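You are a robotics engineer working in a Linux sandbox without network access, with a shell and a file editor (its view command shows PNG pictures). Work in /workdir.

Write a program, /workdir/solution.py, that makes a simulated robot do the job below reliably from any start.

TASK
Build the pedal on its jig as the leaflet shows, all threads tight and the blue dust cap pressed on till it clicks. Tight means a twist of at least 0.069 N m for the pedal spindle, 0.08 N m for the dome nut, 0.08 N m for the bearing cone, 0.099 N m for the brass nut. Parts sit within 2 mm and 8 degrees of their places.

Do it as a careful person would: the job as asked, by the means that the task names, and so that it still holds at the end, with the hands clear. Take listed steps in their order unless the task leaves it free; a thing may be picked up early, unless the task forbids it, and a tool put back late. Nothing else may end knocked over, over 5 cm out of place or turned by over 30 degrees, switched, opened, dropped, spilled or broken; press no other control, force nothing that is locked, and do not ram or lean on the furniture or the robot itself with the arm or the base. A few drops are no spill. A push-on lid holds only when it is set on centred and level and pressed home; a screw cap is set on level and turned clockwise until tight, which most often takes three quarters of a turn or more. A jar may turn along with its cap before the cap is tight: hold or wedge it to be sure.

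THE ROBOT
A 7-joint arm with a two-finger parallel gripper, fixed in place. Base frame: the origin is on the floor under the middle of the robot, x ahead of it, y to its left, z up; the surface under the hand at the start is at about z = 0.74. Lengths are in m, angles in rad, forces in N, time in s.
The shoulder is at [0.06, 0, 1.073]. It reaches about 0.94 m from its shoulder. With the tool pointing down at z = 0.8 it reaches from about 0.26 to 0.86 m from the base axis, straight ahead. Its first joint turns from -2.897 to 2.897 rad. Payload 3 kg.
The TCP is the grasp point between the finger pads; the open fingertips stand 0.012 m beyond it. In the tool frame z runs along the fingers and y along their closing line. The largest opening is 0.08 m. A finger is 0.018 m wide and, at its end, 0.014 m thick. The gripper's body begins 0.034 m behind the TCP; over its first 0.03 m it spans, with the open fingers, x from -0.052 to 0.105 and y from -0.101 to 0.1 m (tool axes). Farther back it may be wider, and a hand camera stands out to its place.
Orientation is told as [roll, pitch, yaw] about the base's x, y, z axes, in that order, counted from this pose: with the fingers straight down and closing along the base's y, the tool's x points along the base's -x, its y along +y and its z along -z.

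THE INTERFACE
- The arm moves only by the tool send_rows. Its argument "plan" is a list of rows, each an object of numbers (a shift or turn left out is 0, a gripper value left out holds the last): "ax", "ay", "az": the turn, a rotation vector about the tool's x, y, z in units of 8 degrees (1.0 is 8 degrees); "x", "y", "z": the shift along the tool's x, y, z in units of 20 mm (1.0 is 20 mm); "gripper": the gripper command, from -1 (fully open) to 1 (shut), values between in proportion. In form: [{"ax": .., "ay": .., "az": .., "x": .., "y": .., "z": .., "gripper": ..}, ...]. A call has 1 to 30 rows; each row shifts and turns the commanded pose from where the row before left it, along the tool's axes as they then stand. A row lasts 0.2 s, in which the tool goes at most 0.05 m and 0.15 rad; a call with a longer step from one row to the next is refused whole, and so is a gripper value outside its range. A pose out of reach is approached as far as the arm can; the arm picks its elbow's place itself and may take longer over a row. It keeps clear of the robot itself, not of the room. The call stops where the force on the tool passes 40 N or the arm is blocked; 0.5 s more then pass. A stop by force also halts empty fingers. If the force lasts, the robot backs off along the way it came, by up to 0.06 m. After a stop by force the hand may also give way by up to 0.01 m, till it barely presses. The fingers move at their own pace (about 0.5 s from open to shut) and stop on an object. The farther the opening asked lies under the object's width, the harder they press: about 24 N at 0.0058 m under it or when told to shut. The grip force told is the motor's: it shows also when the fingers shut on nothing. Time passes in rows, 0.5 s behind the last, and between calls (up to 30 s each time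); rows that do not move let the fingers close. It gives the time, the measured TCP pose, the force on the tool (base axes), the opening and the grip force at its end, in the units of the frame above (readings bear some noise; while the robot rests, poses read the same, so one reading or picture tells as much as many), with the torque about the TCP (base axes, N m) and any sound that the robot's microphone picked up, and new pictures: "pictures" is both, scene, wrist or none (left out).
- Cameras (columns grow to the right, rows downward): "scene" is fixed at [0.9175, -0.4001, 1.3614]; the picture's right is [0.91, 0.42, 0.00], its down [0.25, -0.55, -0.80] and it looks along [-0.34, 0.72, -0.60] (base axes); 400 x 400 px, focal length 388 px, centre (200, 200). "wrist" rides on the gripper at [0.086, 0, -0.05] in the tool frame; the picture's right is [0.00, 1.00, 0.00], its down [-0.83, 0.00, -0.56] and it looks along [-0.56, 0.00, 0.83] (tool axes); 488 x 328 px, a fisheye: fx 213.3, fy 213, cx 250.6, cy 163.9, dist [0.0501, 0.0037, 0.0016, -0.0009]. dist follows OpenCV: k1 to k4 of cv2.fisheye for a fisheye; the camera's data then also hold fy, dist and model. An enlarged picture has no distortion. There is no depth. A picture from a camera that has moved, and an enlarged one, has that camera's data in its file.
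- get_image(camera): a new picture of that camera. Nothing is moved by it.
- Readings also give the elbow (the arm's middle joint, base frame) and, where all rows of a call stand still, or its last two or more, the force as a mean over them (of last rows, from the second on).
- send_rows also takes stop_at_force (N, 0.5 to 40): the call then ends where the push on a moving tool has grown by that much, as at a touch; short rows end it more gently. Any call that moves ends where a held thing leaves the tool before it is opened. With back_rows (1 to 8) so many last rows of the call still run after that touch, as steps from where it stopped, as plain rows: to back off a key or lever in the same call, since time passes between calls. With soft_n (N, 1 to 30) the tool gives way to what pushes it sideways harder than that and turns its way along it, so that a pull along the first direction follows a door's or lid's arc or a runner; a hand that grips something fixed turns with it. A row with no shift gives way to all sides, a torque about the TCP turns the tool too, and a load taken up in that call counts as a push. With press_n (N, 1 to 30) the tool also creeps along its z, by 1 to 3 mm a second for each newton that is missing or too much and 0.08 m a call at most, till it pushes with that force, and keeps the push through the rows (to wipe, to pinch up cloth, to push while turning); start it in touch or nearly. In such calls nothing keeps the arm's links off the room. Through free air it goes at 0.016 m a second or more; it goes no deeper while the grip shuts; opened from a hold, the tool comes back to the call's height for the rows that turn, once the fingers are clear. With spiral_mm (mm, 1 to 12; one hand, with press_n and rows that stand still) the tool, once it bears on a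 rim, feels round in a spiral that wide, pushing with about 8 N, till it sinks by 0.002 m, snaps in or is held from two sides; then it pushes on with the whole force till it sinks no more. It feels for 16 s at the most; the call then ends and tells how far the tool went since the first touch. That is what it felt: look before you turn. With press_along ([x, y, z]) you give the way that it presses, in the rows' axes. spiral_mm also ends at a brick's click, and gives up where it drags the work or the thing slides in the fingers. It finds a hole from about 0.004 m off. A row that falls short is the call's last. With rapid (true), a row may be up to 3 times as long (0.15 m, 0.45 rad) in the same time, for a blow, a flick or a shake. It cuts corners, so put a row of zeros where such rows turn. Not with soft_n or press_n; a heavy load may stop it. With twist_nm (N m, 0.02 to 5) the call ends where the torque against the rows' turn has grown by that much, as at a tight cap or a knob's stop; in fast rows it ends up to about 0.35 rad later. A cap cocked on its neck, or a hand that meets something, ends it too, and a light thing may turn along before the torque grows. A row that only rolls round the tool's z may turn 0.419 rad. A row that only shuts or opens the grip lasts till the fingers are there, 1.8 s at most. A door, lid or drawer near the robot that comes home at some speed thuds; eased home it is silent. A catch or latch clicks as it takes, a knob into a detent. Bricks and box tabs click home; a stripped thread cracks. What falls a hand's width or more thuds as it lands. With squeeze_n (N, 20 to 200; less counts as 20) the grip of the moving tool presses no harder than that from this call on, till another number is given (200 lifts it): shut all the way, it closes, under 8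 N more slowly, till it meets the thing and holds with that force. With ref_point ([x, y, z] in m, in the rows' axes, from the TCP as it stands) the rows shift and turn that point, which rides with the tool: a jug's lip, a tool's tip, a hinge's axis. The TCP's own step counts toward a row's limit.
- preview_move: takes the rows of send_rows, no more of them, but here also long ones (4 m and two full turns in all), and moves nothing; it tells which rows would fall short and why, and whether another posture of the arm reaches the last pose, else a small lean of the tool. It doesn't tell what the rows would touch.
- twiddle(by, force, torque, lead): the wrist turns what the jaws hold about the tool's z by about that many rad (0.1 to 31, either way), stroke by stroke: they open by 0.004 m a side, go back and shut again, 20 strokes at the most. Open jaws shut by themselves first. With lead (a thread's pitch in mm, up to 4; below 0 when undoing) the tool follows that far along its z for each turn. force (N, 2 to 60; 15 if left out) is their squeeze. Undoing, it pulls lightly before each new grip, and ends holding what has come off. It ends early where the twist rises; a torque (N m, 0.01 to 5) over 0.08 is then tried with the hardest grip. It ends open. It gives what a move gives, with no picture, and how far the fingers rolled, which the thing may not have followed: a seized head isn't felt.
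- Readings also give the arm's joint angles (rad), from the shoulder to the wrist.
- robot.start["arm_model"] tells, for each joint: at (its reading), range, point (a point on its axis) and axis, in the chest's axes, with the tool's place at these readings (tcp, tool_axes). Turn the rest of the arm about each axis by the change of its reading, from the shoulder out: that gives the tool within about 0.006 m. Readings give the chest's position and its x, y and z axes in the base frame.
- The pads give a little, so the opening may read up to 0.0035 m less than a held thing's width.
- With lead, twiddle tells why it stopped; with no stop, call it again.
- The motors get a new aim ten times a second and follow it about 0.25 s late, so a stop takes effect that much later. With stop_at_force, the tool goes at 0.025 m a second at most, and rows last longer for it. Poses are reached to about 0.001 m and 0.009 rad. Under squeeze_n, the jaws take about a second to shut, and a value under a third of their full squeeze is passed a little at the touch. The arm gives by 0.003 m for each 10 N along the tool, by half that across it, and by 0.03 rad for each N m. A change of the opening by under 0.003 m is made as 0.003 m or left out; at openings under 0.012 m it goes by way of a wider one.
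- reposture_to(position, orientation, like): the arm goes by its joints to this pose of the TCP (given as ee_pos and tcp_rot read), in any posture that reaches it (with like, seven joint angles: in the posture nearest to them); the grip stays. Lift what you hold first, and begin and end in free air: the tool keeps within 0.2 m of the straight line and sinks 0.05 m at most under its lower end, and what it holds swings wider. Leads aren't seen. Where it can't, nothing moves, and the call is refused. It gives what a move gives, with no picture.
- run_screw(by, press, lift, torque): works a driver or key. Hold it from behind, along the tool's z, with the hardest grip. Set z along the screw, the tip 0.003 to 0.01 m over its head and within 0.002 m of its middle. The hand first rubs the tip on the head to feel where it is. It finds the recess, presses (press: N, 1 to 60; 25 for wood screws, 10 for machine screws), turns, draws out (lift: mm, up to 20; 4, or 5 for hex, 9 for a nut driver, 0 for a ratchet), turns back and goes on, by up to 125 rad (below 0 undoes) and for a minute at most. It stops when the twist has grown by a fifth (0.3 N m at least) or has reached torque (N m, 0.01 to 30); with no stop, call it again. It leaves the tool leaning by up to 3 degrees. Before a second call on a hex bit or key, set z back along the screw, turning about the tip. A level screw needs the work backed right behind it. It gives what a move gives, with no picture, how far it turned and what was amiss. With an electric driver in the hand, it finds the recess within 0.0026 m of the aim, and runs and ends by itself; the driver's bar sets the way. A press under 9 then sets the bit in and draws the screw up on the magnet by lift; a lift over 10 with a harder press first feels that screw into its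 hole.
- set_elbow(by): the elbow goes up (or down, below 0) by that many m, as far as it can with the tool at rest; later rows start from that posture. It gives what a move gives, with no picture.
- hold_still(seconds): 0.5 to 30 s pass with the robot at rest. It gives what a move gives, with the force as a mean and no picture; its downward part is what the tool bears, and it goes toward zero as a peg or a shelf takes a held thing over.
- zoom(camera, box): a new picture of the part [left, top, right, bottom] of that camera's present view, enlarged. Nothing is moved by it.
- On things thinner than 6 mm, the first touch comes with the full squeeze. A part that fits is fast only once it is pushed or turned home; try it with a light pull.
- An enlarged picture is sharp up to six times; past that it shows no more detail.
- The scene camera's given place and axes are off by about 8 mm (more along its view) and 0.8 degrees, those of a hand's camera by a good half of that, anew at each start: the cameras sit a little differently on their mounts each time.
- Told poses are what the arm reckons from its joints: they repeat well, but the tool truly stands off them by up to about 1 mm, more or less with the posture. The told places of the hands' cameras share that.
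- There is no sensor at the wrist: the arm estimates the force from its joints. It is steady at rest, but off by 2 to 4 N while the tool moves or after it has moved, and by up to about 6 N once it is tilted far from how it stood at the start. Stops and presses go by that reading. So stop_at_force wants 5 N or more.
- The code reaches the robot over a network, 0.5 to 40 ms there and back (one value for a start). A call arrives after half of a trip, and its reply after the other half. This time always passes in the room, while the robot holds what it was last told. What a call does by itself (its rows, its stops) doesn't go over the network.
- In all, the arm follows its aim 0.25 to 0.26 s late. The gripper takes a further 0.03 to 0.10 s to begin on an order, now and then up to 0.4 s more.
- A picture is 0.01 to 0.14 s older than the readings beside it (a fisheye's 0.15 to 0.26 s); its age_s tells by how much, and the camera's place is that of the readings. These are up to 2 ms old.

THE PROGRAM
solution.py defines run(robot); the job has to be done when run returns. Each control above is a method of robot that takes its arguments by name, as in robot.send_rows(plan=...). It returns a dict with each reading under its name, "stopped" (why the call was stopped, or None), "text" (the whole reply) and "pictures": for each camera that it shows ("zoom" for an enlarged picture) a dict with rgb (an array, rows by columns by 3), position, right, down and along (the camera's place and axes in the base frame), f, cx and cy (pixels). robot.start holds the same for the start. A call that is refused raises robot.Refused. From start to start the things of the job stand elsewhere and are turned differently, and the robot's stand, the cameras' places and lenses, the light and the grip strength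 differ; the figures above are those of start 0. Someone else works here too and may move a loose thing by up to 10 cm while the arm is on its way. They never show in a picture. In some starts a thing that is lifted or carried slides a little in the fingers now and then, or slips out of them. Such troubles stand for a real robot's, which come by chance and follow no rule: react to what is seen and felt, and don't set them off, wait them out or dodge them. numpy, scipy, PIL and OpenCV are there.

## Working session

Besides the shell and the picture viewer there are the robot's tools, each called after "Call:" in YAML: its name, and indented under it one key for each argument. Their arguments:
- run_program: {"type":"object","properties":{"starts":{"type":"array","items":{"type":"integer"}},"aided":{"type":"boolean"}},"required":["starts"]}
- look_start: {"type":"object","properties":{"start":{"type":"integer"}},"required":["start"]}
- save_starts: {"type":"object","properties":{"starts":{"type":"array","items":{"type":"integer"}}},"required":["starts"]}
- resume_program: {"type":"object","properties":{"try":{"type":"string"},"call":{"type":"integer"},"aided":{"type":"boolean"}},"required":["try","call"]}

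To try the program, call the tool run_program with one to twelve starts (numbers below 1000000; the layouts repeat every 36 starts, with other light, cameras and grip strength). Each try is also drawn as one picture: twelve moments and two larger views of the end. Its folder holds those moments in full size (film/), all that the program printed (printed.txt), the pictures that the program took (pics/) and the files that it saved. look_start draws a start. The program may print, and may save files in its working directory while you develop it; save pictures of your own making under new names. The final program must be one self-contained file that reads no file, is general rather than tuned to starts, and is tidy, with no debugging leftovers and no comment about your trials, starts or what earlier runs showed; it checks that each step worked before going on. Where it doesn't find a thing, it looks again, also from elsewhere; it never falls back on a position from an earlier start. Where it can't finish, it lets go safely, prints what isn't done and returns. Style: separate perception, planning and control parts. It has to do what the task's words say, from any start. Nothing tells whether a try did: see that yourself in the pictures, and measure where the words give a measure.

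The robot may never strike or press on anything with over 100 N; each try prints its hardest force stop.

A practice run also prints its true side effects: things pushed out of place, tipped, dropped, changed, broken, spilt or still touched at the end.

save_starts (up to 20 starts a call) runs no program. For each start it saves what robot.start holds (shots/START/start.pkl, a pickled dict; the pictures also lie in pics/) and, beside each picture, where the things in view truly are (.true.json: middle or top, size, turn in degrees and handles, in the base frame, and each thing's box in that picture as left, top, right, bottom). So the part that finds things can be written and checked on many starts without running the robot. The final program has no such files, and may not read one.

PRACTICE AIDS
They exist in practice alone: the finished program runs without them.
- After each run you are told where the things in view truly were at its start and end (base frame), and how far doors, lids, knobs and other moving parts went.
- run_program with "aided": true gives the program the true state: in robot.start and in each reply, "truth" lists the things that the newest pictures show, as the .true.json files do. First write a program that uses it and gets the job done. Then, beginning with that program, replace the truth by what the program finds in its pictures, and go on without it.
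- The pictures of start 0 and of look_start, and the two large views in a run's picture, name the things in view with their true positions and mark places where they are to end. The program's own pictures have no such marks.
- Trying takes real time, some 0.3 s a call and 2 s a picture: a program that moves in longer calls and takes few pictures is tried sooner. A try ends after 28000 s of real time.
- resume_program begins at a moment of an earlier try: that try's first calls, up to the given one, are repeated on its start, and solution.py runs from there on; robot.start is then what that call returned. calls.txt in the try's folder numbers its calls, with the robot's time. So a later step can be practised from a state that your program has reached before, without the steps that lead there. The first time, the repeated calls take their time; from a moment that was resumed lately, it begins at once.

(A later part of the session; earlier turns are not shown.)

Call:
run_program:
  starts: [74,40,43]

```text
start 74: the program ran to its end; ended at 146 s after 117 calls; force stops 0; side effects: none; picture: runs/031_start74/film.png
truly, at the start (base frame, m): red seal ring middle [0.385, 0.413, 0.766], turned -41.0 degrees; ball cage middle [0.43, 0.373, 0.764], turned -41.0 degrees; ball cage middle [0.474, 0.333, 0.764], turned -41.0 degrees; rod plate middle [0.441, 0.602, 0.783], turned 26.0 degrees; pedal barrel middle [0.576, 0.478, 0.785], turned -41.0 degrees; rubber block middle [0.706, 0.407, 0.775], turned -168.0 degrees; amber reflector middle [0.747, 0.224, 0.779], turned -42.0 degrees; rubber block middle [0.568, 0.177, 0.775], turned -71.0 degrees; amber reflector middle [0.79, 0.185, 0.779], turned -42.0 degrees; cup plate middle [0.464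, 0.412, 0.767], turned -41.0 degrees; cone washer middle [0.749, 0.14, 0.763], turned -42.0 degrees; pedal spindle middle [0.512, 0.535, 0.816], turned -41.0 degrees; dome nut middle [0.667, 0.332, 0.756], turned 179.0 degrees; bearing cone middle [0.707, 0.179, 0.766], turned -42.0 degrees; brass nut middle [0.792, 0.101, 0.763], turned -42.0 degrees; blue dust cap middle [0.774, 0.056, 0.764], turned -68.0 degrees
truly, at the end (base frame, m): red seal ring middle [0.385, 0.413, 0.766], turned -41.0 degrees; ball cage middle [0.43, 0.373, 0.764], turned -41.0 degrees; ball cage middle [0.474, 0.333, 0.764], turned -41.0 degrees; pedal barrel middle [0.576, 0.478, 0.785], turned -41.0 degrees; rubber block middle [0.706, 0.407, 0.775], turned -168.0 degrees; amber reflector middle [0.747, 0.224, 0.779], turned 137.0 degrees; rubber block middle [0.568, 0.177, 0.775], turned -71.0 degrees; amber reflector middle [0.79, 0.185, 0.779], turned -42.0 degrees; cup plate middle [0.464, 0.412, 0.767], turned -41.0 degrees; cone washer middle [0.75, 0.141, 0.763], turned -42.0 degrees; dome nut middle [0.608, 0.296, 0.746], turned 69.0 degrees; bearing cone middle [0.707, 0.18, 0.766], turned -42.0 degrees; brass nut middle [0.792, 0.102, 0.763], turned -42.0 degrees; blue dust cap middle [0.774, 0.056, 0.764], turned -68.0 degrees; rubber parts board middle [0.777, 0.17, 0.753], turned -42.0 degrees; steel parts board middle [0.492, 0.443, 0.754], turned -41.0 degrees

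start 40: the program ran to its end; ended at 304 s after 180 calls; force stops 0; side effects: none; picture: runs/031_start40/film.png
truly, at the start (base frame, m): red seal ring middle [0.324, 0.487, 0.766], turned -54.0 degrees; ball cage middle [0.359, 0.438, 0.764], turned -54.0 degrees; ball cage middle [0.394, 0.39, 0.764], turned -54.0 degrees; rod plate middle [0.581, 0.458, 0.792], turned 132.0 degrees; pedal barrel middle [0.525, 0.509, 0.785], turned -54.0 degrees; rubber block middle [0.493, 0.249, 0.775], turned -96.0 degrees; amber reflector middle [0.693, 0.28, 0.779], turned -45.0 degrees; rubber block middle [0.573, 0.317, 0.775], turned -158.0 degrees; amber reflector middle [0.734, 0.239, 0.779], turned -45.0 degrees; cup plate middle [0.401, 0.469, 0.767], turned -54.0 degrees; pedal spindle middle [0.476, 0.578, 0.816], turned -54.0 degrees; bearing cone middle [0.65, 0.237, 0.766], turned -45.0 degrees; blue dust cap middle [0.647, 0.471, 0.754], turned -2.0 degrees
truly, at the end (base frame, m): red seal ring middle [0.324, 0.487, 0.766], turned -54.0 degrees; ball cage middle [0.359, 0.438, 0.764], turned -54.0 degrees; ball cage middle [0.394, 0.39, 0.764], turned -54.0 degrees; rod plate middle [0.581, 0.458, 0.792], turned 132.0 degrees; pedal barrel middle [0.525, 0.509, 0.785], turned -54.0 degrees; rubber block middle [0.493, 0.249, 0.775], turned -96.0 degrees; amber reflector middle [0.693, 0.28, 0.779], turned 136.0 degrees; rubber block middle [0.573, 0.317, 0.775], turned -158.0 degrees; amber reflector middle [0.734, 0.239, 0.779], turned -45.0 degrees; cup plate middle [0.401, 0.469, 0.767], turned -54.0 degrees; cone washer middle [0.691, 0.196, 0.763], turned -45.0 degrees; pedal spindle middle [0.476, 0.578, 0.816],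 turned -54.0 degrees; dome nut middle [0.484, 0.344, 0.746], turned 99.0 degrees; dome nut middle [0.658, 0.439, 0.745], turned -176.0 degrees; bearing cone middle [0.65, 0.238, 0.766], turned -45.0 degrees; blue dust cap middle [0.647, 0.471, 0.754], turned -2.0 degrees
Stopped: the dome nut is not where it was.
Not done: spindle, seal, cage, rod plate, barrel, block, block, reflector, reflector, cup plate, dome nut, dome nut, cage, cone, washer, brass nut, cap.

start 43: the program ran to its end; ended at 225 s after 144 calls; force stops 3, the hardest at 132 N; side effects: none; picture: runs/031_start43/film.png
truly, at the start (base frame, m): red seal ring middle [0.809, 0.336, 0.766], turned 180.0 degrees; ball cage middle [0.749, 0.336, 0.764], turned 180.0 degrees; ball cage middle [0.689, 0.337, 0.764], turned 180.0 degrees; rod plate middle [0.87, 0.178, 0.784], turned -55.0 degrees; pedal barrel middle [0.709, 0.161, 0.785], turned 180.0 degrees; rubber block middle [0.493, 0.371, 0.775], turned -127.0 degrees; amber reflector middle [0.416, 0.245, 0.779], turned -179.0 degrees; rubber block middle [0.382, -0.015, 0.775], turned -64.0 degrees; amber reflector middle [0.358, 0.244, 0.779], turned -179.0 degrees; cup plate middle [0.749, 0.284, 0.767], turned 180.0 degrees; cone washer middle [0.357, 0.304, 0.763], turned -179.0 degrees; pedal spindle middle [0.794, 0.16, 0.816], turned 180.0 degrees; dome nut middle [0.276, 0.224, 0.756], turned -61.0 degrees; bearing cone middle [0.415, 0.305, 0.766], turned -179.0 degrees; brass nut middle [0.299, 0.303, 0.763], turned -179.0 degrees; blue dust cap middle [0.554, 0.399, 0.754], turned -106.0 degrees
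truly, at the end (base frame, m): red seal ring middle [0.809, 0.336, 0.766], turned 180.0 degrees; ball cage middle [0.749, 0.336, 0.764], turned 180.0 degrees; ball cage middle [0.689, 0.337, 0.764], turned 180.0 degrees; rod plate middle [0.87, 0.178, 0.784], turned -55.0 degrees; pedal barrel middle [0.709, 0.161, 0.785], turned 180.0 degrees; rubber block middle [0.493, 0.371, 0.775], turned -127.0 degrees; amber reflector middle [0.415, 0.246, 0.779], turned -179.0 degrees; rubber block middle [0.6, 0.344, 0.775], turned -28.0 degrees; amber reflector middle [0.358, 0.244, 0.779], turned -179.0 degrees; cup plate middle [0.749, 0.284, 0.767], turned 180.0 degrees; cone washer middle [0.357, 0.304, 0.763], turned -179.0 degrees; pedal spindle middle [0.794, 0.16, 0.816], turned 180.0 degrees; dome nut middle [0.518, 0.25, 0.756], turned -70.0 degrees; dome nut middle [0.276, 0.224, 0.756], turned -61.0 degrees; bearing cone middle [0.415, 0.305, 0.766], turned -179.0 degrees; brass nut middle [0.299, 0.303, 0.763], turned -179.0 degrees
Stopped: stopped in row 5: the force on the tool passed its limit at 132 N (the readings are from after the stop); the commanded pose is now the measured one.
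Not done: spindle, seal, cage, rod plate, barrel, block, block, reflector, reflector, cup plate, dome nut, dome nut, cage, cone, washer, brass nut, cap.
```

```bash
cd /workdir; wc -l src/*.py; ls runs | tail -30
```

```text
   110 src/00_geometry.py
   164 src/10_shape.py
   141 src/12_models.py
    88 src/14_kinds.py
    61 src/16_steps.py
   128 src/20_world.py
   174 src/30_view.py
   240 src/32_fit.py
   147 src/34_search.py
   165 src/36_bench.py
    99 src/38_close.py
    97 src/40_kin.py
    86 src/42_space.py
   405 src/44_grasp.py
   137 src/60_arm.py
    92 src/62_hand.py
   178 src/64_scout.py
   296 src/66_build.py
  2808 total
023_start8
023_start9
024_start53
025_start0
025_start1
025_start12
025_start14
025_start18
025_start19
025_start2
025_start3
025_start5
025_start53
026_start5
027_start53
028_start36
028_start37
028_start38
028_start39
028_start41
028_start48
028_start50
028_start54
028_start55
028_start89
029_start17
030_start50
031_start40
031_start43
031_start74
```

```bash
cd /workdir; cat dev/lg.sh; ls runs/031_start43 | head -50; wc -l runs/031_start43/log.txt; tail -60 runs/031_start43/log.txt | cut -c1-220
```

```text
#!/bin/bash
# lg.sh run from-pattern n
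f=/workdir/runs/$1/log.txt; n=$(grep -n -m1 -- "$2" $f | cut -d: -f1); tail -n +${n:-1} $f | head -${3:-30} | cut -c1-${4:-150}
calls.txt
cases.pkl
film
film.png
log.txt
o001_survey.jpg
o002_look_block.jpg
o003_look_block.jpg
o004_conf_block.jpg
o005_hold_block.jpg
o006_look_block.jpg
o007_look_dome_nut.jpg
o008_look_reflector.jpg
o009_conf_reflector.jpg
o010_hold_reflector.jpg
o011_hold_reflector.jpg
pics
printed.txt
solution.py
45 runs/031_start43/log.txt
  63  60 cal 6 s0.82 [540.01 244.66 740.11] yaw -180.0 tilt 0.0 [ 4.6 -1.9 14.  10.2 -1.1 -7.2  0.3 -0.2  0.4 -0.1  0.3]
  63  60 survey #1 5.7s rod plate (-325.7 64.5 2.1 y-54.9 t6.5); cap (-14.3 -153.8 -0.6 y180.0 t0.5); block (44.5 -127.1 -1.0 y52.6 t0.5); block (159.1 259.1 -0.8 y115.0 t0.7); dome nut (21.8 -3.8 9.5 y-131.1 t7.1); dome
  63  60 awkward ['block', 'dome nut']
  83  65  look #2 block s0.84 flat (159.3 256.5 -0.9 y116.0 t0.1) moved 2.2 0.5s
  83  65  plan transfer block c2.4 w29 pad[0 4] pick f-154 l15 o39 > f-117 l15 z0 o39 3.1s
  89  67 REFUSED reposture_to it found no way there; nothing moved
  95  69   * send_rows z140.8 F [-0.7, -0.3, -0.2] o79.5 out of reach, approached as far as the arm can: row 4 (row 4: the arm would meet the robot's body; short by 0.
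  95  69 TROUBLE the arm fell short o79.5 F0.0
  95  70 awkward ['block', 'dome nut']
 108  76  look #3 block s0.84 flat (159.3 258.3 -0.6 y115.6 t0.2) moved 1.6 0.5s
 108  76  plan transfer block c2.4 w29 pad[0 4] pick f-154 l15 o39 > f-117 l15 z0 o39 0.3s
 118  81  conf #4 s0.59 alone 0.67/225 flat (158.9 257.6 -0.5 y116.8 t0.2) d [0.3 0.6 0.2]
 120  83  align 2 [-0.2  0.1 -0. ] 0.2deg
 125  87  took o28.1/28.7 F24 off [ 0.3 -0.   0.4]
 135  93  hold #5 s0.89 d [-0.98  0.05  0.1 ] [-0.2 -0.1 -0.1] o28.1
 137  95  align 2 [-0.3 -0.1 -0.2] 0.4deg
 139  96  release (-56.4 -101.6 0.3 y152.7 t0.4)
 146 101  look #6 block s0.81 flat (-57.0 -99.7 -0.7 y152.7 t0.2) moved 1.7 0.5s
 149 104  look #7 dome nut s0.89 flat (21.9 -5.3 10.4 y-130.0 t0.2) moved 1.1 0.3s
 149 104  plan transfer dome nut NONE 0.7s
 149 104  plan transfer dome nut NONE 0.2s
 149 104  plan transfer dome nut NONE 0.2s
 149 104  plan transfer dome nut NONE 0.2s
 149 104  plan transfer dome nut NONE 0.2s
 154 107  look #8 reflector s0.66 flat (123.8 -0.1 11.8 y1.6 t0.0) moved 1.7 0.3s
 154 107  plan sweep dome nut c15.4 w4 pad[ 6 10] pick f-88 l-20 o14 > f169 l-20 z12 o12 10.3s
 170 110  conf #9 s0.69 alone 0.59/119 flat (124.3 0.0 10.6 y0.5 t0.3) d [-0.6 -0.2 -1.2]
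 171 112  align 2 [-0.3  0.5  0.4] 0.2deg
 176 116  took o3.3/3.7 F24 off [-0.1  0.  -0.2]
 182 119  hold #10 s0.87 d [ 0.19  0.01 -0.15] [ 0.6  0.  -0.8] o3.3
 186 123  align 4 [ 0.1  0.2 -0.2] 0.4deg
 187 124   * send_rows z78.9 F [0.3, -0.1, 1.3] o3.3 stopped in row 5: TOUCH
 187 124  lower short 6.1 [0.3, -0.1, 1.3] [ 0.81  0.5  -0.39  2.09  0.5   0.93  0.26]
 194 128  hold #11 s0.91 d [-0.16 -0.    0.05] [-0.   0.1  0.4] o3.3
 199 134  align 6 [-0.1  0.3 -0.3] 0.9deg
 202 135  release (123.8 -0.7 10.7 y0.7 t1.1)
 208 138   * send_rows z84.0 F [0.2, -0.6, 1.1] o13.2 stopped in row 18: the force on the tool passed its limit at 107 N (the readings are from after the stop); the
 208 138 TROUBLE stopped in row 18: the force on the tool passed its limit at 107 N (the readings are from after the stop); the commanded pose is now the measured one o13.2 F0.1
 209 139 awkward ['dome nut']
 214 140   * send_rows z83.7 F [-2.0, -1.6, 3.0] o17.2 stopped in row 5: the force on the tool passed its limit at 67 N (the readings are from after the stop); the c
 214 140 TROUBLE stopped in row 5: the force on the tool passed its limit at 67 N (the readings are from after the stop); the commanded pose is now the measured one o17.2 F0.7
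 215 141 awkward ['dome nut']
 219 142   * send_rows z83.7 F [-2.2, -1.0, 3.0] o21.5 stopped in row 5: the force on the tool passed its limit at 132 N (the readings are from after the stop); the 
 219 142 TROUBLE stopped in row 5: the force on the tool passed its limit at 132 N (the readings are from after the stop); the commanded pose is now the measured one o21.5 F0.1
 225 144 END real 259 cpu 47 rss 255
```

```bash
cd /workdir; cat src/60_arm.py src/62_hand.py src/66_build.py
```

```text
# ----------------------------------------------------------------------------------------------
# Control
# ----------------------------------------------------------------------------------------------

class Trouble(Exception):
    """A step did not go as planned."""


class Arm:
    """Moves the tool to poses of the calibrated frame and keeps the latest readings."""

    def __init__(self, robot):
        self.robot = robot
        self.kinematics = Kinematics(robot.start)
        self.calibration = Calibration(self.kinematics)
        self.sounds = []
        self._read(robot.start)
        self._aim = self._told

    def _read(self, reply):
        self.joints = np.array(reply['joint angles'], float)
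        self.opening, self.squeeze = reply['opening'], reply['gripper_force']
        self.sounds += [line for line in reply.get('text', '').splitlines() if line.startswith('heard')]
        self._told = Pose(reply['ee_pos'], Rotation.from_euler('xyz', reply['tcp_rot']).as_matrix() @ DOWN)
        self._error = self.calibration.arm(self.joints)
        self.pose = self._error @ self._told
        self._settled = False
        return reply

    def sighted(self, tool):
        """Takes the tool's pose from the camera's, which is read more finely."""
        self.pose = tool

    @property
    def aim(self):
        return self._error @ self._aim

    def settle(self):
        if not self._settled:
            self.wait(0.5)

    def wait(self, seconds):
        self._read(self.robot.hold_still(seconds=seconds))
        self._settled = True

    def _rows(self, poses):
        rows, last = [], self._aim
        for pose in poses:
            pose = self._error.inv() @ pose
            step = last.inv() @ pose
            values = np.r_[step.p / 0.02, rotvec(step.R) / (8 * DEG)]
            rows.append({k: float(v) for k, v in zip(('x', 'y', 'z', 'ax', 'ay', 'az'), values)})
            last = pose
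        return rows, last

    def run(self, poses, openings=(), **options):
        """Passes through the poses; gives the reason if the robot stopped on the way.

        `openings` holds pairs of a pose's number and the opening that the jaws get there.
        """
        for first in range(0, len(poses), 30):
            rows, last = self._rows(poses[first:first + 30])
            for number, opening in openings:
                if 0 <= number - first < 30:
                    rows[number - first]['gripper'] = float(np.clip(1 - opening / 0.04, -1, 1))
            before = self._aim
            reply = self._read(self.robot.send_rows(plan=rows, **options))
            stopped, self._aim = reply['stopped'], last
            if stopped and "row's line" in stopped:
                way = unit(last.p - before.p)
                self._aim = Pose(last.p + way * ((self._told.p - last.p) @ way), last.R)
            elif stopped:
                self._aim = self._told
            slack = 1 if np.linalg.norm(reply['contact_force']) < 6 else 4
            if np.dot(self._aim.gap(self._told), (1 / (3 * MM), 1 / (2 * DEG))) > slack:
                self._aim = self._told
            if stopped:
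                return stopped
        return None

    def move(self, target, step=0.035, turn=0.13, **options):
        return self.run(between(self.aim, target, step, turn), **options)

    def shift(self, by, step=0.01, **options):
        return self.move(self.aim.shifted(by), step, **options)

    def grip(self, opening, **options):
        self.run([self.aim], [(0, opening)], **options)
        self._settled = True

    def align(self, target, point, fine=False):
        """Moves to the target and corrects the aim until a point of the tool is plumb with its place there.

        The arm moves in whole millimetres; `fine` lets a slight tilt take a point under the TCP the last of the way.
        """
        stopped = self.move(target, 0.01)
        for _ in range(6 if fine else 2):
            self.settle()
            point_now = self.pose(point)
            error, lever = (target(point) - point_now) * [1, 1, 0], self.pose.p[2] - point_now[2]
            tilting = fine and lever > 0.025 and np.linalg.norm(error) < 0.9 * MM
            if stopped or np.linalg.norm(error) < (0.3 if tilting else 0.6) * MM:
                break
            stopped = self.move(self.aim.turned(np.cross(error, Z) / lever)) if tilting else self.shift(error)
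        return stopped

    def reposture(self, goal):
        """Turns the joints evenly to a posture, in stages short enough to keep the tool near its course."""
        start = self.joints
        for share in steps(np.abs(goal - start)[:6].max(), 1.3)[1:]:
            joints = start + share * (goal - start)
            told = self.kinematics.chain(joints)[2]
            angles = Rotation.from_matrix(told.R @ DOWN).as_euler('xyz')
            try:
                reply = self._read(self.robot.reposture_to(position=told.p.tolist(), orientation=angles.tolist(),
                                                           like=joints.tolist()))
            except self.robot.Refused:
                return self._retrace(goal)
            self._aim = self._told if reply['stopped'] else told
            if reply['stopped']:
                return reply['stopped']
        return None

    def _retrace(self, goal):
        """Leads the tool along the way that it would take if the joints turned evenly to a posture."""
        change, path = goal - self.joints, [self.aim]
        for share in steps(np.abs(change).max(), 0.1)[1:]:
            path += between(path[-1], self.kinematics.chain(self.joints + share * change)[2], 0.035, 0.13)
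        return self.run(path[1:])

    def twiddle(self, **options):
        """Gives whether the twist reached the torque asked for."""
        reply = self._read(self.robot.twiddle(**options))
        self._aim = self._told
        return 'rose to the torque' in reply['text']



class Hand:
    """Travels over the bench, takes parts and lets them go."""

    def __init__(self, arm, planner):
        self.arm, self.planner, self.world = arm, planner, planner.world
        self.part = self.grip = None    # what it holds, and how
        self.peg = None                 # the pose in which that stood on its peg, if it did

    def holds(self, part, width):
        """Whether the jaws are closed on a part of about that width. A soft one may hardly press back."""
        pressing = self.arm.squeeze > 1 or part.kind.soft
        return pressing and max(width - 5.5 * MM, MM) < self.arm.opening < width + 2.2 * MM

    def check(self, stopped=None, may_touch=False):
        """Raises Trouble if the part is gone from the jaws or a move was cut short."""
        if self.part and ('left the tool' in (stopped or '') or not self.holds(self.part, self.grip.width)):
            name, self.part = self.part.name, None
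            raise Trouble(f'the {name} slipped out of the jaws')
        if stopped and not may_touch:
            raise Trouble(stopped)

    def travel(self, goal, joints, opening=None):
        """Goes to a pose over everything in the way. The jaws narrow as it sets out, and widen when it is there."""
        arm, space = self.arm, self.planner.space()
        load = self.part and (self.part.shape, self.grip.hold)
        narrowing = [(0, opening)] if opening is not None and opening < arm.opening else []
        path = space.route(arm.aim, arm.joints, goal, joints, arm.opening, load)
        postures = arm.kinematics.follow(arm.joints, path)
        if not postures or np.abs(postures[-1] - joints).max() > 0.6 or not all(map(space.arm_fits, postures[::2])):
            swing = space.swing(arm.aim, arm.joints, goal, arm.opening, load)
            if swing is None:
                raise Trouble('there is no way for the arm')
            self.check(arm.move(swing[0], 0.03))
            self.check(arm.reposture(swing[1]))
            path = between(arm.aim, goal, 0.03, 0.13)
        self.check(arm.run(path, narrowing))
        if np.dot(arm.pose.gap(goal), (1 / (8 * MM), 1 / (5 * DEG))) > 1:
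            raise Trouble('the arm fell short')
        if opening is not None and opening > arm.opening + 2 * MM:
            arm.grip(opening)

    def hover(self, stop, opening=None):
        self.travel(stop.tool.shifted(stop.rise * Z), stop.joints, opening)

    def lower(self, z, force, step=5 * MM):
        """Goes straight down until the TCP is at that height or meets that force; gives how far it is short."""
        start, drop = self.arm.aim, self.arm.pose.p[2] - z
        near, end = (start.shifted(-depth * Z) for depth in (max(drop - 4 * MM, 0), drop))
        path = between(start, near, step, 1) + between(near, end, 1.5 * MM, 1)
        self.check(self.arm.run(path, stop_at_force=force), may_touch=True)
        return self.arm.pose.p[2] - z

    def rise(self, z):
        self.check(self.arm.shift((z - self.arm.pose.p[2]) * Z, 8 * MM))

    def take(self, part, grip, top):
        """From above a part, goes down, grips it and lifts it back to the height `top`."""
        arm, tool = self.arm, part.pose @ grip.hold.inv()
        self.check(arm.align(tool.shifted((top - tool.p[2]) * Z), grip.hold(grip.contact)))
        if self.lower(tool.p[2], 12) < 2.5 * MM:
            arm.settle()
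            before, opening = arm.pose.inv() @ part.pose, arm.opening
            arm.grip(grip.width - 4 * MM if part.kind.soft else 0, squeeze_n=part.kind.squeeze)
            if self.holds(part, grip.width):
                R = turn_onto(before.R @ grip.hold.R[1], Y) @ before.R
                hold = Pose(before(grip.contact) * [1, 0, 1] - R @ grip.contact, R)
                self.peg = part.pose if self.world.on_peg(part, 4 * MM) else None
                self.part, self.grip, part.pose = part, Grip(hold, grip.contact, grip.width), None
                return self.rise(top)
            arm.grip(opening)
        self.planner.failures.append(tool)
        self.rise(top)
        raise Trouble(f'the jaws missed the {part.name}')

    def bring(self, goal, height, force):
        """Lines the held part up at a height over a pose and lowers it there; gives whether it got there."""
        tool = goal @ self.grip.hold.inv()
        self.check(self.arm.align(tool.shifted(height * Z), self.grip.hold.p, self.part.kind.keyed))
        return self.lower(tool.p[2], force, 3 * MM) < 2.5 * MM

    def release(self, opening):
        part, self.part = self.part, None
        part.pose = self.arm.pose @ self.grip.hold
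        self.arm.grip(opening)

    def stroke(self, drop, opening):
        """Grips what is between the jaws, turns it clockwise while sinking a little, lets go and turns back."""
        start, shares = self.arm.aim, np.arange(1, 6) / 5
        forth = [start @ Pose(share * drop * Z, rot(share * SWEEP * Z)) for share in shares]
        back = [start @ Pose(drop * Z, rot((1 - share) * SWEEP * Z)) for share in shares]
        self.check(self.arm.run([start] + forth + forth[-1:] * 2 + back, [(0, 0), (7, opening)], squeeze_n=20))


# Shifts (mm, ahead of the camera and to its left) with which a part is tried on its mate.
TRIES = ((0, 0), (0, 0), (1, 0), (-1, 0), (0, 1), (0, -1), (2, 0), (-2, 0))
SEATED = 1.5    # mm above its seat up to which a part counts as home
PROBE = 3.5     # mm by which a part that could tip the pedal is put in before another look


class Builder:
    """Works through the steps of the leaflet."""

    def __init__(self, robot):
        self.refused = robot.Refused
        self.world, self.arm = World(), Arm(robot)
        self.planner = Planner(self.world, self.arm.kinematics)
        self.hand = Hand(self.arm, self.planner)
        self.scout = Scout(robot, self.hand)

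    def build(self):
        self.persist(self.scout.first_survey, 2)
        self.persist(self.prepare, 4)
        for step in STEPS:
            self.persist(functools.partial(self.perform, step), 8)

    def persist(self, task, attempts):
        """Tries a task until it goes through, freeing the hand after each failure."""
        for attempt in range(attempts):
            try:
                if attempt:
                    self.free_hand()
                return task()
            except (Trouble, self.refused):
                if attempt == attempts - 1:
                    raise

    def free_hand(self):
        """Puts down what the hand carries, or lets go of what it was turning."""
        if self.hand.part:
            self.set_down()
        else:
            self.arm.grip(min(self.arm.opening + 4 * MM, 0.08))

    def prepare(self):
        """Moves the parts that would be hard to take, or in the way, once the pedal grows."""
        for _ in range(3):
            if not [part for part in self.planner.awkward() if self.clear_away(part)]:
                return

    def find(self, part):
        """Near views of a part, after a new survey if its place is unknown."""
        if part.pose is None:
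            self.scout.survey()
        if part.pose is None:
            raise Trouble(f'the {part.name} was not found')
        return self.scout.look_at(part)

    def clear_away(self, part):
        """Brings a part to a roomy spot and turns it as upright as can be; gives whether it could be moved."""
        moves = 0
        for _ in range(6):
            views = self.find(part)
            if moves and part.uprightness(part.pose) > 0.9:
                break
            plan = self.planner.transfer(part)
            if plan is None:
                other = self.planner.obstacle(part)
                if not (self.clear_away(other) if other else self.sweep(part)):
                    break
            elif moves and part.uprightness(plan.place.tool @ plan.grip.hold) < part.uprightness(part.pose) + 0.3:
                break
            else:
                self.take(part, plan, views)
                self.set_down(plan.place)
                moves += 1
        return moves > 0

    def take(self, part, plan, views):
        stop, part.pose = plan.pick, plan.pose
        eye = (stop.tool.shifted(stop.rise * Z) @ CAMERA_MOUNT).p
        if all(unit(eye - part.centre) @ unit(view.pose.p - part.centre) > 0.9 for view in views):
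            views = views + [self.scout.visit(part.pose(part.shape.core[:20]), eye)]
        self.hand.hover(stop, stop.opening)
        self.scout.confirm(part, views)
        self.hand.take(part, plan.grip, stop.tool.p[2] + stop.rise)

    def set_down(self, stop=None):
        """Leaves the held part at the stop; failing that, on its peg or on a bare spot."""
        hand, part = self.hand, self.hand.part
        for attempt in range(6):
            stop = stop or self.planner.refuge(part, hand.grip, hand.peg if attempt < 4 else None)
            if stop is None:
                break
            goal, top = stop.tool @ hand.grip.hold, stop.tool.p[2] + stop.rise
            hand.hover(stop)
            if not self.scout.review_hold() and (hand.bring(goal, stop.rise, 8) or attempt == 5):
                hand.release(stop.opening)
                part.pose = self.world.settled(part, part.pose) or part.pose
                return hand.rise(max(top, part.pose(part.shape.hull)[:, 2].max() + 0.022))
            hand.rise(top)
            stop = None
        raise Trouble(f'there is no place to put the {part.name} down')

    def sweep(self, part):
        """Pushes a small part out of a corner with a reflector, and puts that back; gives whether there was a way."""
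        arm, hand = self.arm, self.hand
        paddle = next((p for p in self.world.loose() if p.name == 'reflector' and self.world.on_peg(p)), None)
        if paddle is None or part.shape.radius > 0.016 or self.planner.transfer(part, self.world.loose()):
            return False
        views = self.find(paddle)
        plan = self.planner.sweep(part, paddle)
        if plan is None:
            return False
        self.take(paddle, plan, views)
        stop = plan.place
        hand.hover(stop)
        if not self.scout.review_hold() and hand.bring(stop.tool @ plan.grip.hold, stop.rise, 6):
            push, start = stop.onward[-1].p - stop.tool.p, arm.pose.p
            hand.check(arm.shift(push, 4 * MM, stop_at_force=7), may_touch=True)
            part.pose = part.pose.shifted(arm.pose.p - start - BLADE_GAP * unit(push))
            part.pose = self.world.settled(part, part.pose) or part.pose
            hand.check(arm.shift(-BLADE_GAP * unit(push)))
        hand.rise(stop.tool.p[2] + stop.rise)
        self.set_down()
        return True

    def perform(self, step):
        world, part = self.world, self.world.part_for(step)
        if part.pose is None:
            self.scout.inspect(part, step, step.seat)
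        if not world.in_line(part, step, step.release + 1 if step.thread or step.snaps else step.seat + SEATED):
            self.place(part, *self.fetch(part, step))
        if step.thread:
            self.screw(part, step)
        if step.snaps:
            self.press(part, step)
        if not world.in_line(part, step, step.seat + SEATED):
            raise Trouble(f'the {part.name} is not in its seat')
        world.built.append(part)

    def fetch(self, part, step):
        """Takes a part in a grip that suits its step. Gives the way of doing the step and the plan for it."""
        planner = self.planner
        for limit in (EASY, EASY, HARD):
            views = self.find(part)
            plan = step.better and planner.fitting(part, step.better)
            way, plan = (step.better, plan) if plan else (step, planner.fitting(part, step, limit))
            other = None if plan else planner.obstacle(part, step)
            if plan is None and other is None and self.world.on_peg(part):
                plan = planner.fitting(part, step)
            if plan is None and not self.clear_away(other or part):
                plan = planner.fitting(part, step)
            if plan:
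                self.take(part, plan, views)
                return way, plan
        raise Trouble(f'there is no way to take the {part.name}')

    def place(self, part, step, plan):
        """Puts the held part onto its mate, gives it the first turn if it has a thread, and lets go."""
        arm, hand, world, thread = self.arm, self.hand, self.world, step.thread
        stop = self.insert(part, step, plan.place, plan.grip)
        stopped = None
        if thread:
            axis, start, sinking = (arm.aim @ hand.grip.hold).p, arm.aim, -thread.pitch / 3 * MM * Z
            turns = [start.turned(-s * SWEEP * Z, axis).shifted(s * sinking) for s in steps(SWEEP, 0.13)]
            stopped = arm.run(turns[1:], squeeze_n=20)
        hand.release(stop.opening)
        expected = thread.bites - thread.pitch / 3 if thread else world.height(part.pose) if step.snaps else step.seat
        part.pose = world.seat(step, expected)
        hand.rise(stop.tool.p[2] + min(stop.rise, 0.04))
        self.scout.inspect(part, step, expected)
        if stopped or not world.in_line(part, step, step.release + 1):
            raise Trouble(f'the {part.name} did not go on')

    def insert(self, part, step, stop, grip):
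        """Lines the held part up over its mate and lowers it as far as the stop; gives the stop that it used."""
        hand, world = self.hand, self.world
        depth, tries = world.seat(step, step.entry).inv() @ stop.tool @ grip.hold, list(TRIES)
        for _ in range(len(TRIES) + 4):
            hand.hover(stop)
            slid, shown, entry = self.scout.review_entry(step)
            world.move_mate(step, entry)
            if slid:
                stop = self.planner.install(self.planner.space(), part, hand.grip, step)
                if stop is None:
                    break
                depth = world.seat(step, step.entry).inv() @ stop.tool @ hand.grip.hold
                continue
            yaw, (ahead, left) = facing(self.arm.pose), tries.pop(0)
            shift = (ahead * along(yaw) + left * along(yaw + math.pi / 2)) * (0.6 if step.deepest else 1) * MM
            if self.slide_on(step, (entry @ depth).shifted(shift), shown):
                return stop
            hand.rise(stop.tool.p[2] + stop.rise)
            if not tries:
                break
        raise Trouble(f'the {part.name} does not go onto its place')

    def slide_on(self, step, target, shown):
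        """Takes the held part from just over its mate straight down to the target; gives whether it went on."""
        arm, hand, world, hold = self.arm, self.hand, self.world, self.hand.grip.hold
        tool, sunk = target @ hold.inv(), (step.entry - world.height(target)) * MM
        hand.check(arm.align(tool.shifted((sunk + 3 * MM) * Z), hold.p, fine=bool(step.deepest)))
        if step.lean and hand.lower(tool.p[2] + 8 * MM, 13) < 2 * MM:
            foot = world.jig.pose.p - target.p
            hand.check(arm.align(tool.shifted([*foot[:2], 8 * MM]), hold.p))
        if step.deepest:
            hand.lower(tool.p[2] + sunk - PROBE * MM, 8)
            if self.tipped(step, shown):
                return False
        if step.thread:
            hand.lower(tool.p[2] - 2.5 * MM, 7, 2 * MM)
        else:
            hand.lower(tool.p[2] + (0 if step.lean else 0.5) * MM, 13, 2.5 * MM)
        return world.height(arm.pose @ hold) < step.release + 1

    def tipped(self, step, shown):
        """Whether the held part has pushed its mate over instead of going in."""
        slid, still_shown, entry = self.scout.review_entry(step)
        return slid or still_shown < 0.75 * shown or entry.gap(self.world.seat(step, step.entry))[0] > 1.6 * MM

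    def screw(self, part, step):
        """Runs a part down its thread in quick strokes, and tightens it with strokes that feel the twist."""
        arm, hand, world, thread = self.arm, self.hand, self.world, step.thread
        stop = self.planner.screwing(self.planner.space([part]), step)
        if stop is None:
            raise Trouble(f'there is no room to turn the {part.name}')
        height, advance = world.height(part.pose), thread.pitch / 3

        def start():
            return stop.tool.shifted((thread.level(height) - thread.level(step.seat)) * MM * Z)

        above = Pose(part.pose(part.shape.high[2] * Z) + (TIPS + 6 * MM) * Z, stop.tool.R)
        hand.travel(above, stop.joints, stop.opening)
        hand.check(arm.align(above, TIPS * Z))
        stop.tool = Pose([*arm.aim.p[:2], stop.tool.p[2]], stop.tool.R)
        if hand.lower(start().p[2], 10) > 2.5 * MM:
            raise Trouble(f'the fingers do not pass the {part.name}')
        while (strokes := min(9, int((height - step.seat - 0.9) / advance))) > 0:
            before = height
            for _ in range(strokes):
                hand.stroke((thread.level(height) - thread.level(height - advance)) * MM, stop.opening)
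                height -= advance
            view = self.scout.picture(part.pose(part.shape.hull), 0.012)
            score, part.pose = self.scout.locate(part, step, [view], height)
            if score < LIKELY or strokes > 3 and world.height(part.pose) > (before + height) / 2 + 0.3:
                hand.rise(above.p[2])
                self.scout.inspect(part, step, height)
                if part.pose and world.height(part.pose) > thread.bites:
                    self.place(part, *self.fetch(part, step))
                raise Trouble(f'the {part.name} does not run down its thread')
            height = min(world.height(part.pose), before - advance)
            hand.check(arm.move(start()))
        for _ in range(14):
            if arm.twiddle(by=SWEEP, lead=thread.pitch, torque=thread.torque, force=15):
                hand.rise(above.p[2])
                return self.scout.inspect(part, step, step.seat)
            height = max(height - advance, step.seat)
            hand.check(arm.move(start(), turn=0.14, openings=[(0, stop.opening)]))
        hand.rise(above.p[2])
        raise Trouble(f'the {part.name} does not get tight')

    def press(self, part, step):
        """Presses a part home with the shut fingertips."""
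        arm, hand = self.arm, self.hand
        stop = self.planner.pressing(self.planner.space([part]), step)
        if stop is None:
            raise Trouble(f'there is no room to press the {part.name}')
        hand.hover(stop, 0)
        hand.check(arm.align(stop.tool.shifted(stop.rise * Z), TIPS * Z))
        for force in (28, 36):
            if not self.snapped():
                hand.lower(stop.tool.p[2] - 0.014, force, 1.5 * MM)
                hand.rise(stop.tool.p[2] + stop.rise)
        self.scout.inspect(part, step, step.seat)
        if not self.snapped():
            raise Trouble(f'the {part.name} did not click')

    def snapped(self):
        return any('snap' in sound or 'click' in sound for sound in self.arm.sounds)

    def withdraw(self):
        """Ends with the hand empty, open and well above the bench."""
        try:
            self.free_hand()
        finally:
            self.hand.rise(max(self.arm.pose.p[2], self.world.level + 0.26))


def run(robot):
    builder = Builder(robot)
    for task in (builder.build, builder.withdraw):
        try:
            task()
        except (Trouble, robot.Refused) as trouble:
            print(f'Stopped: {trouble}.')
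    left = [step.part for step in STEPS[len(builder.world.built):]]
    print(f'Not done: {", ".join(left)}.' if left else 'The pedal is built.')
```

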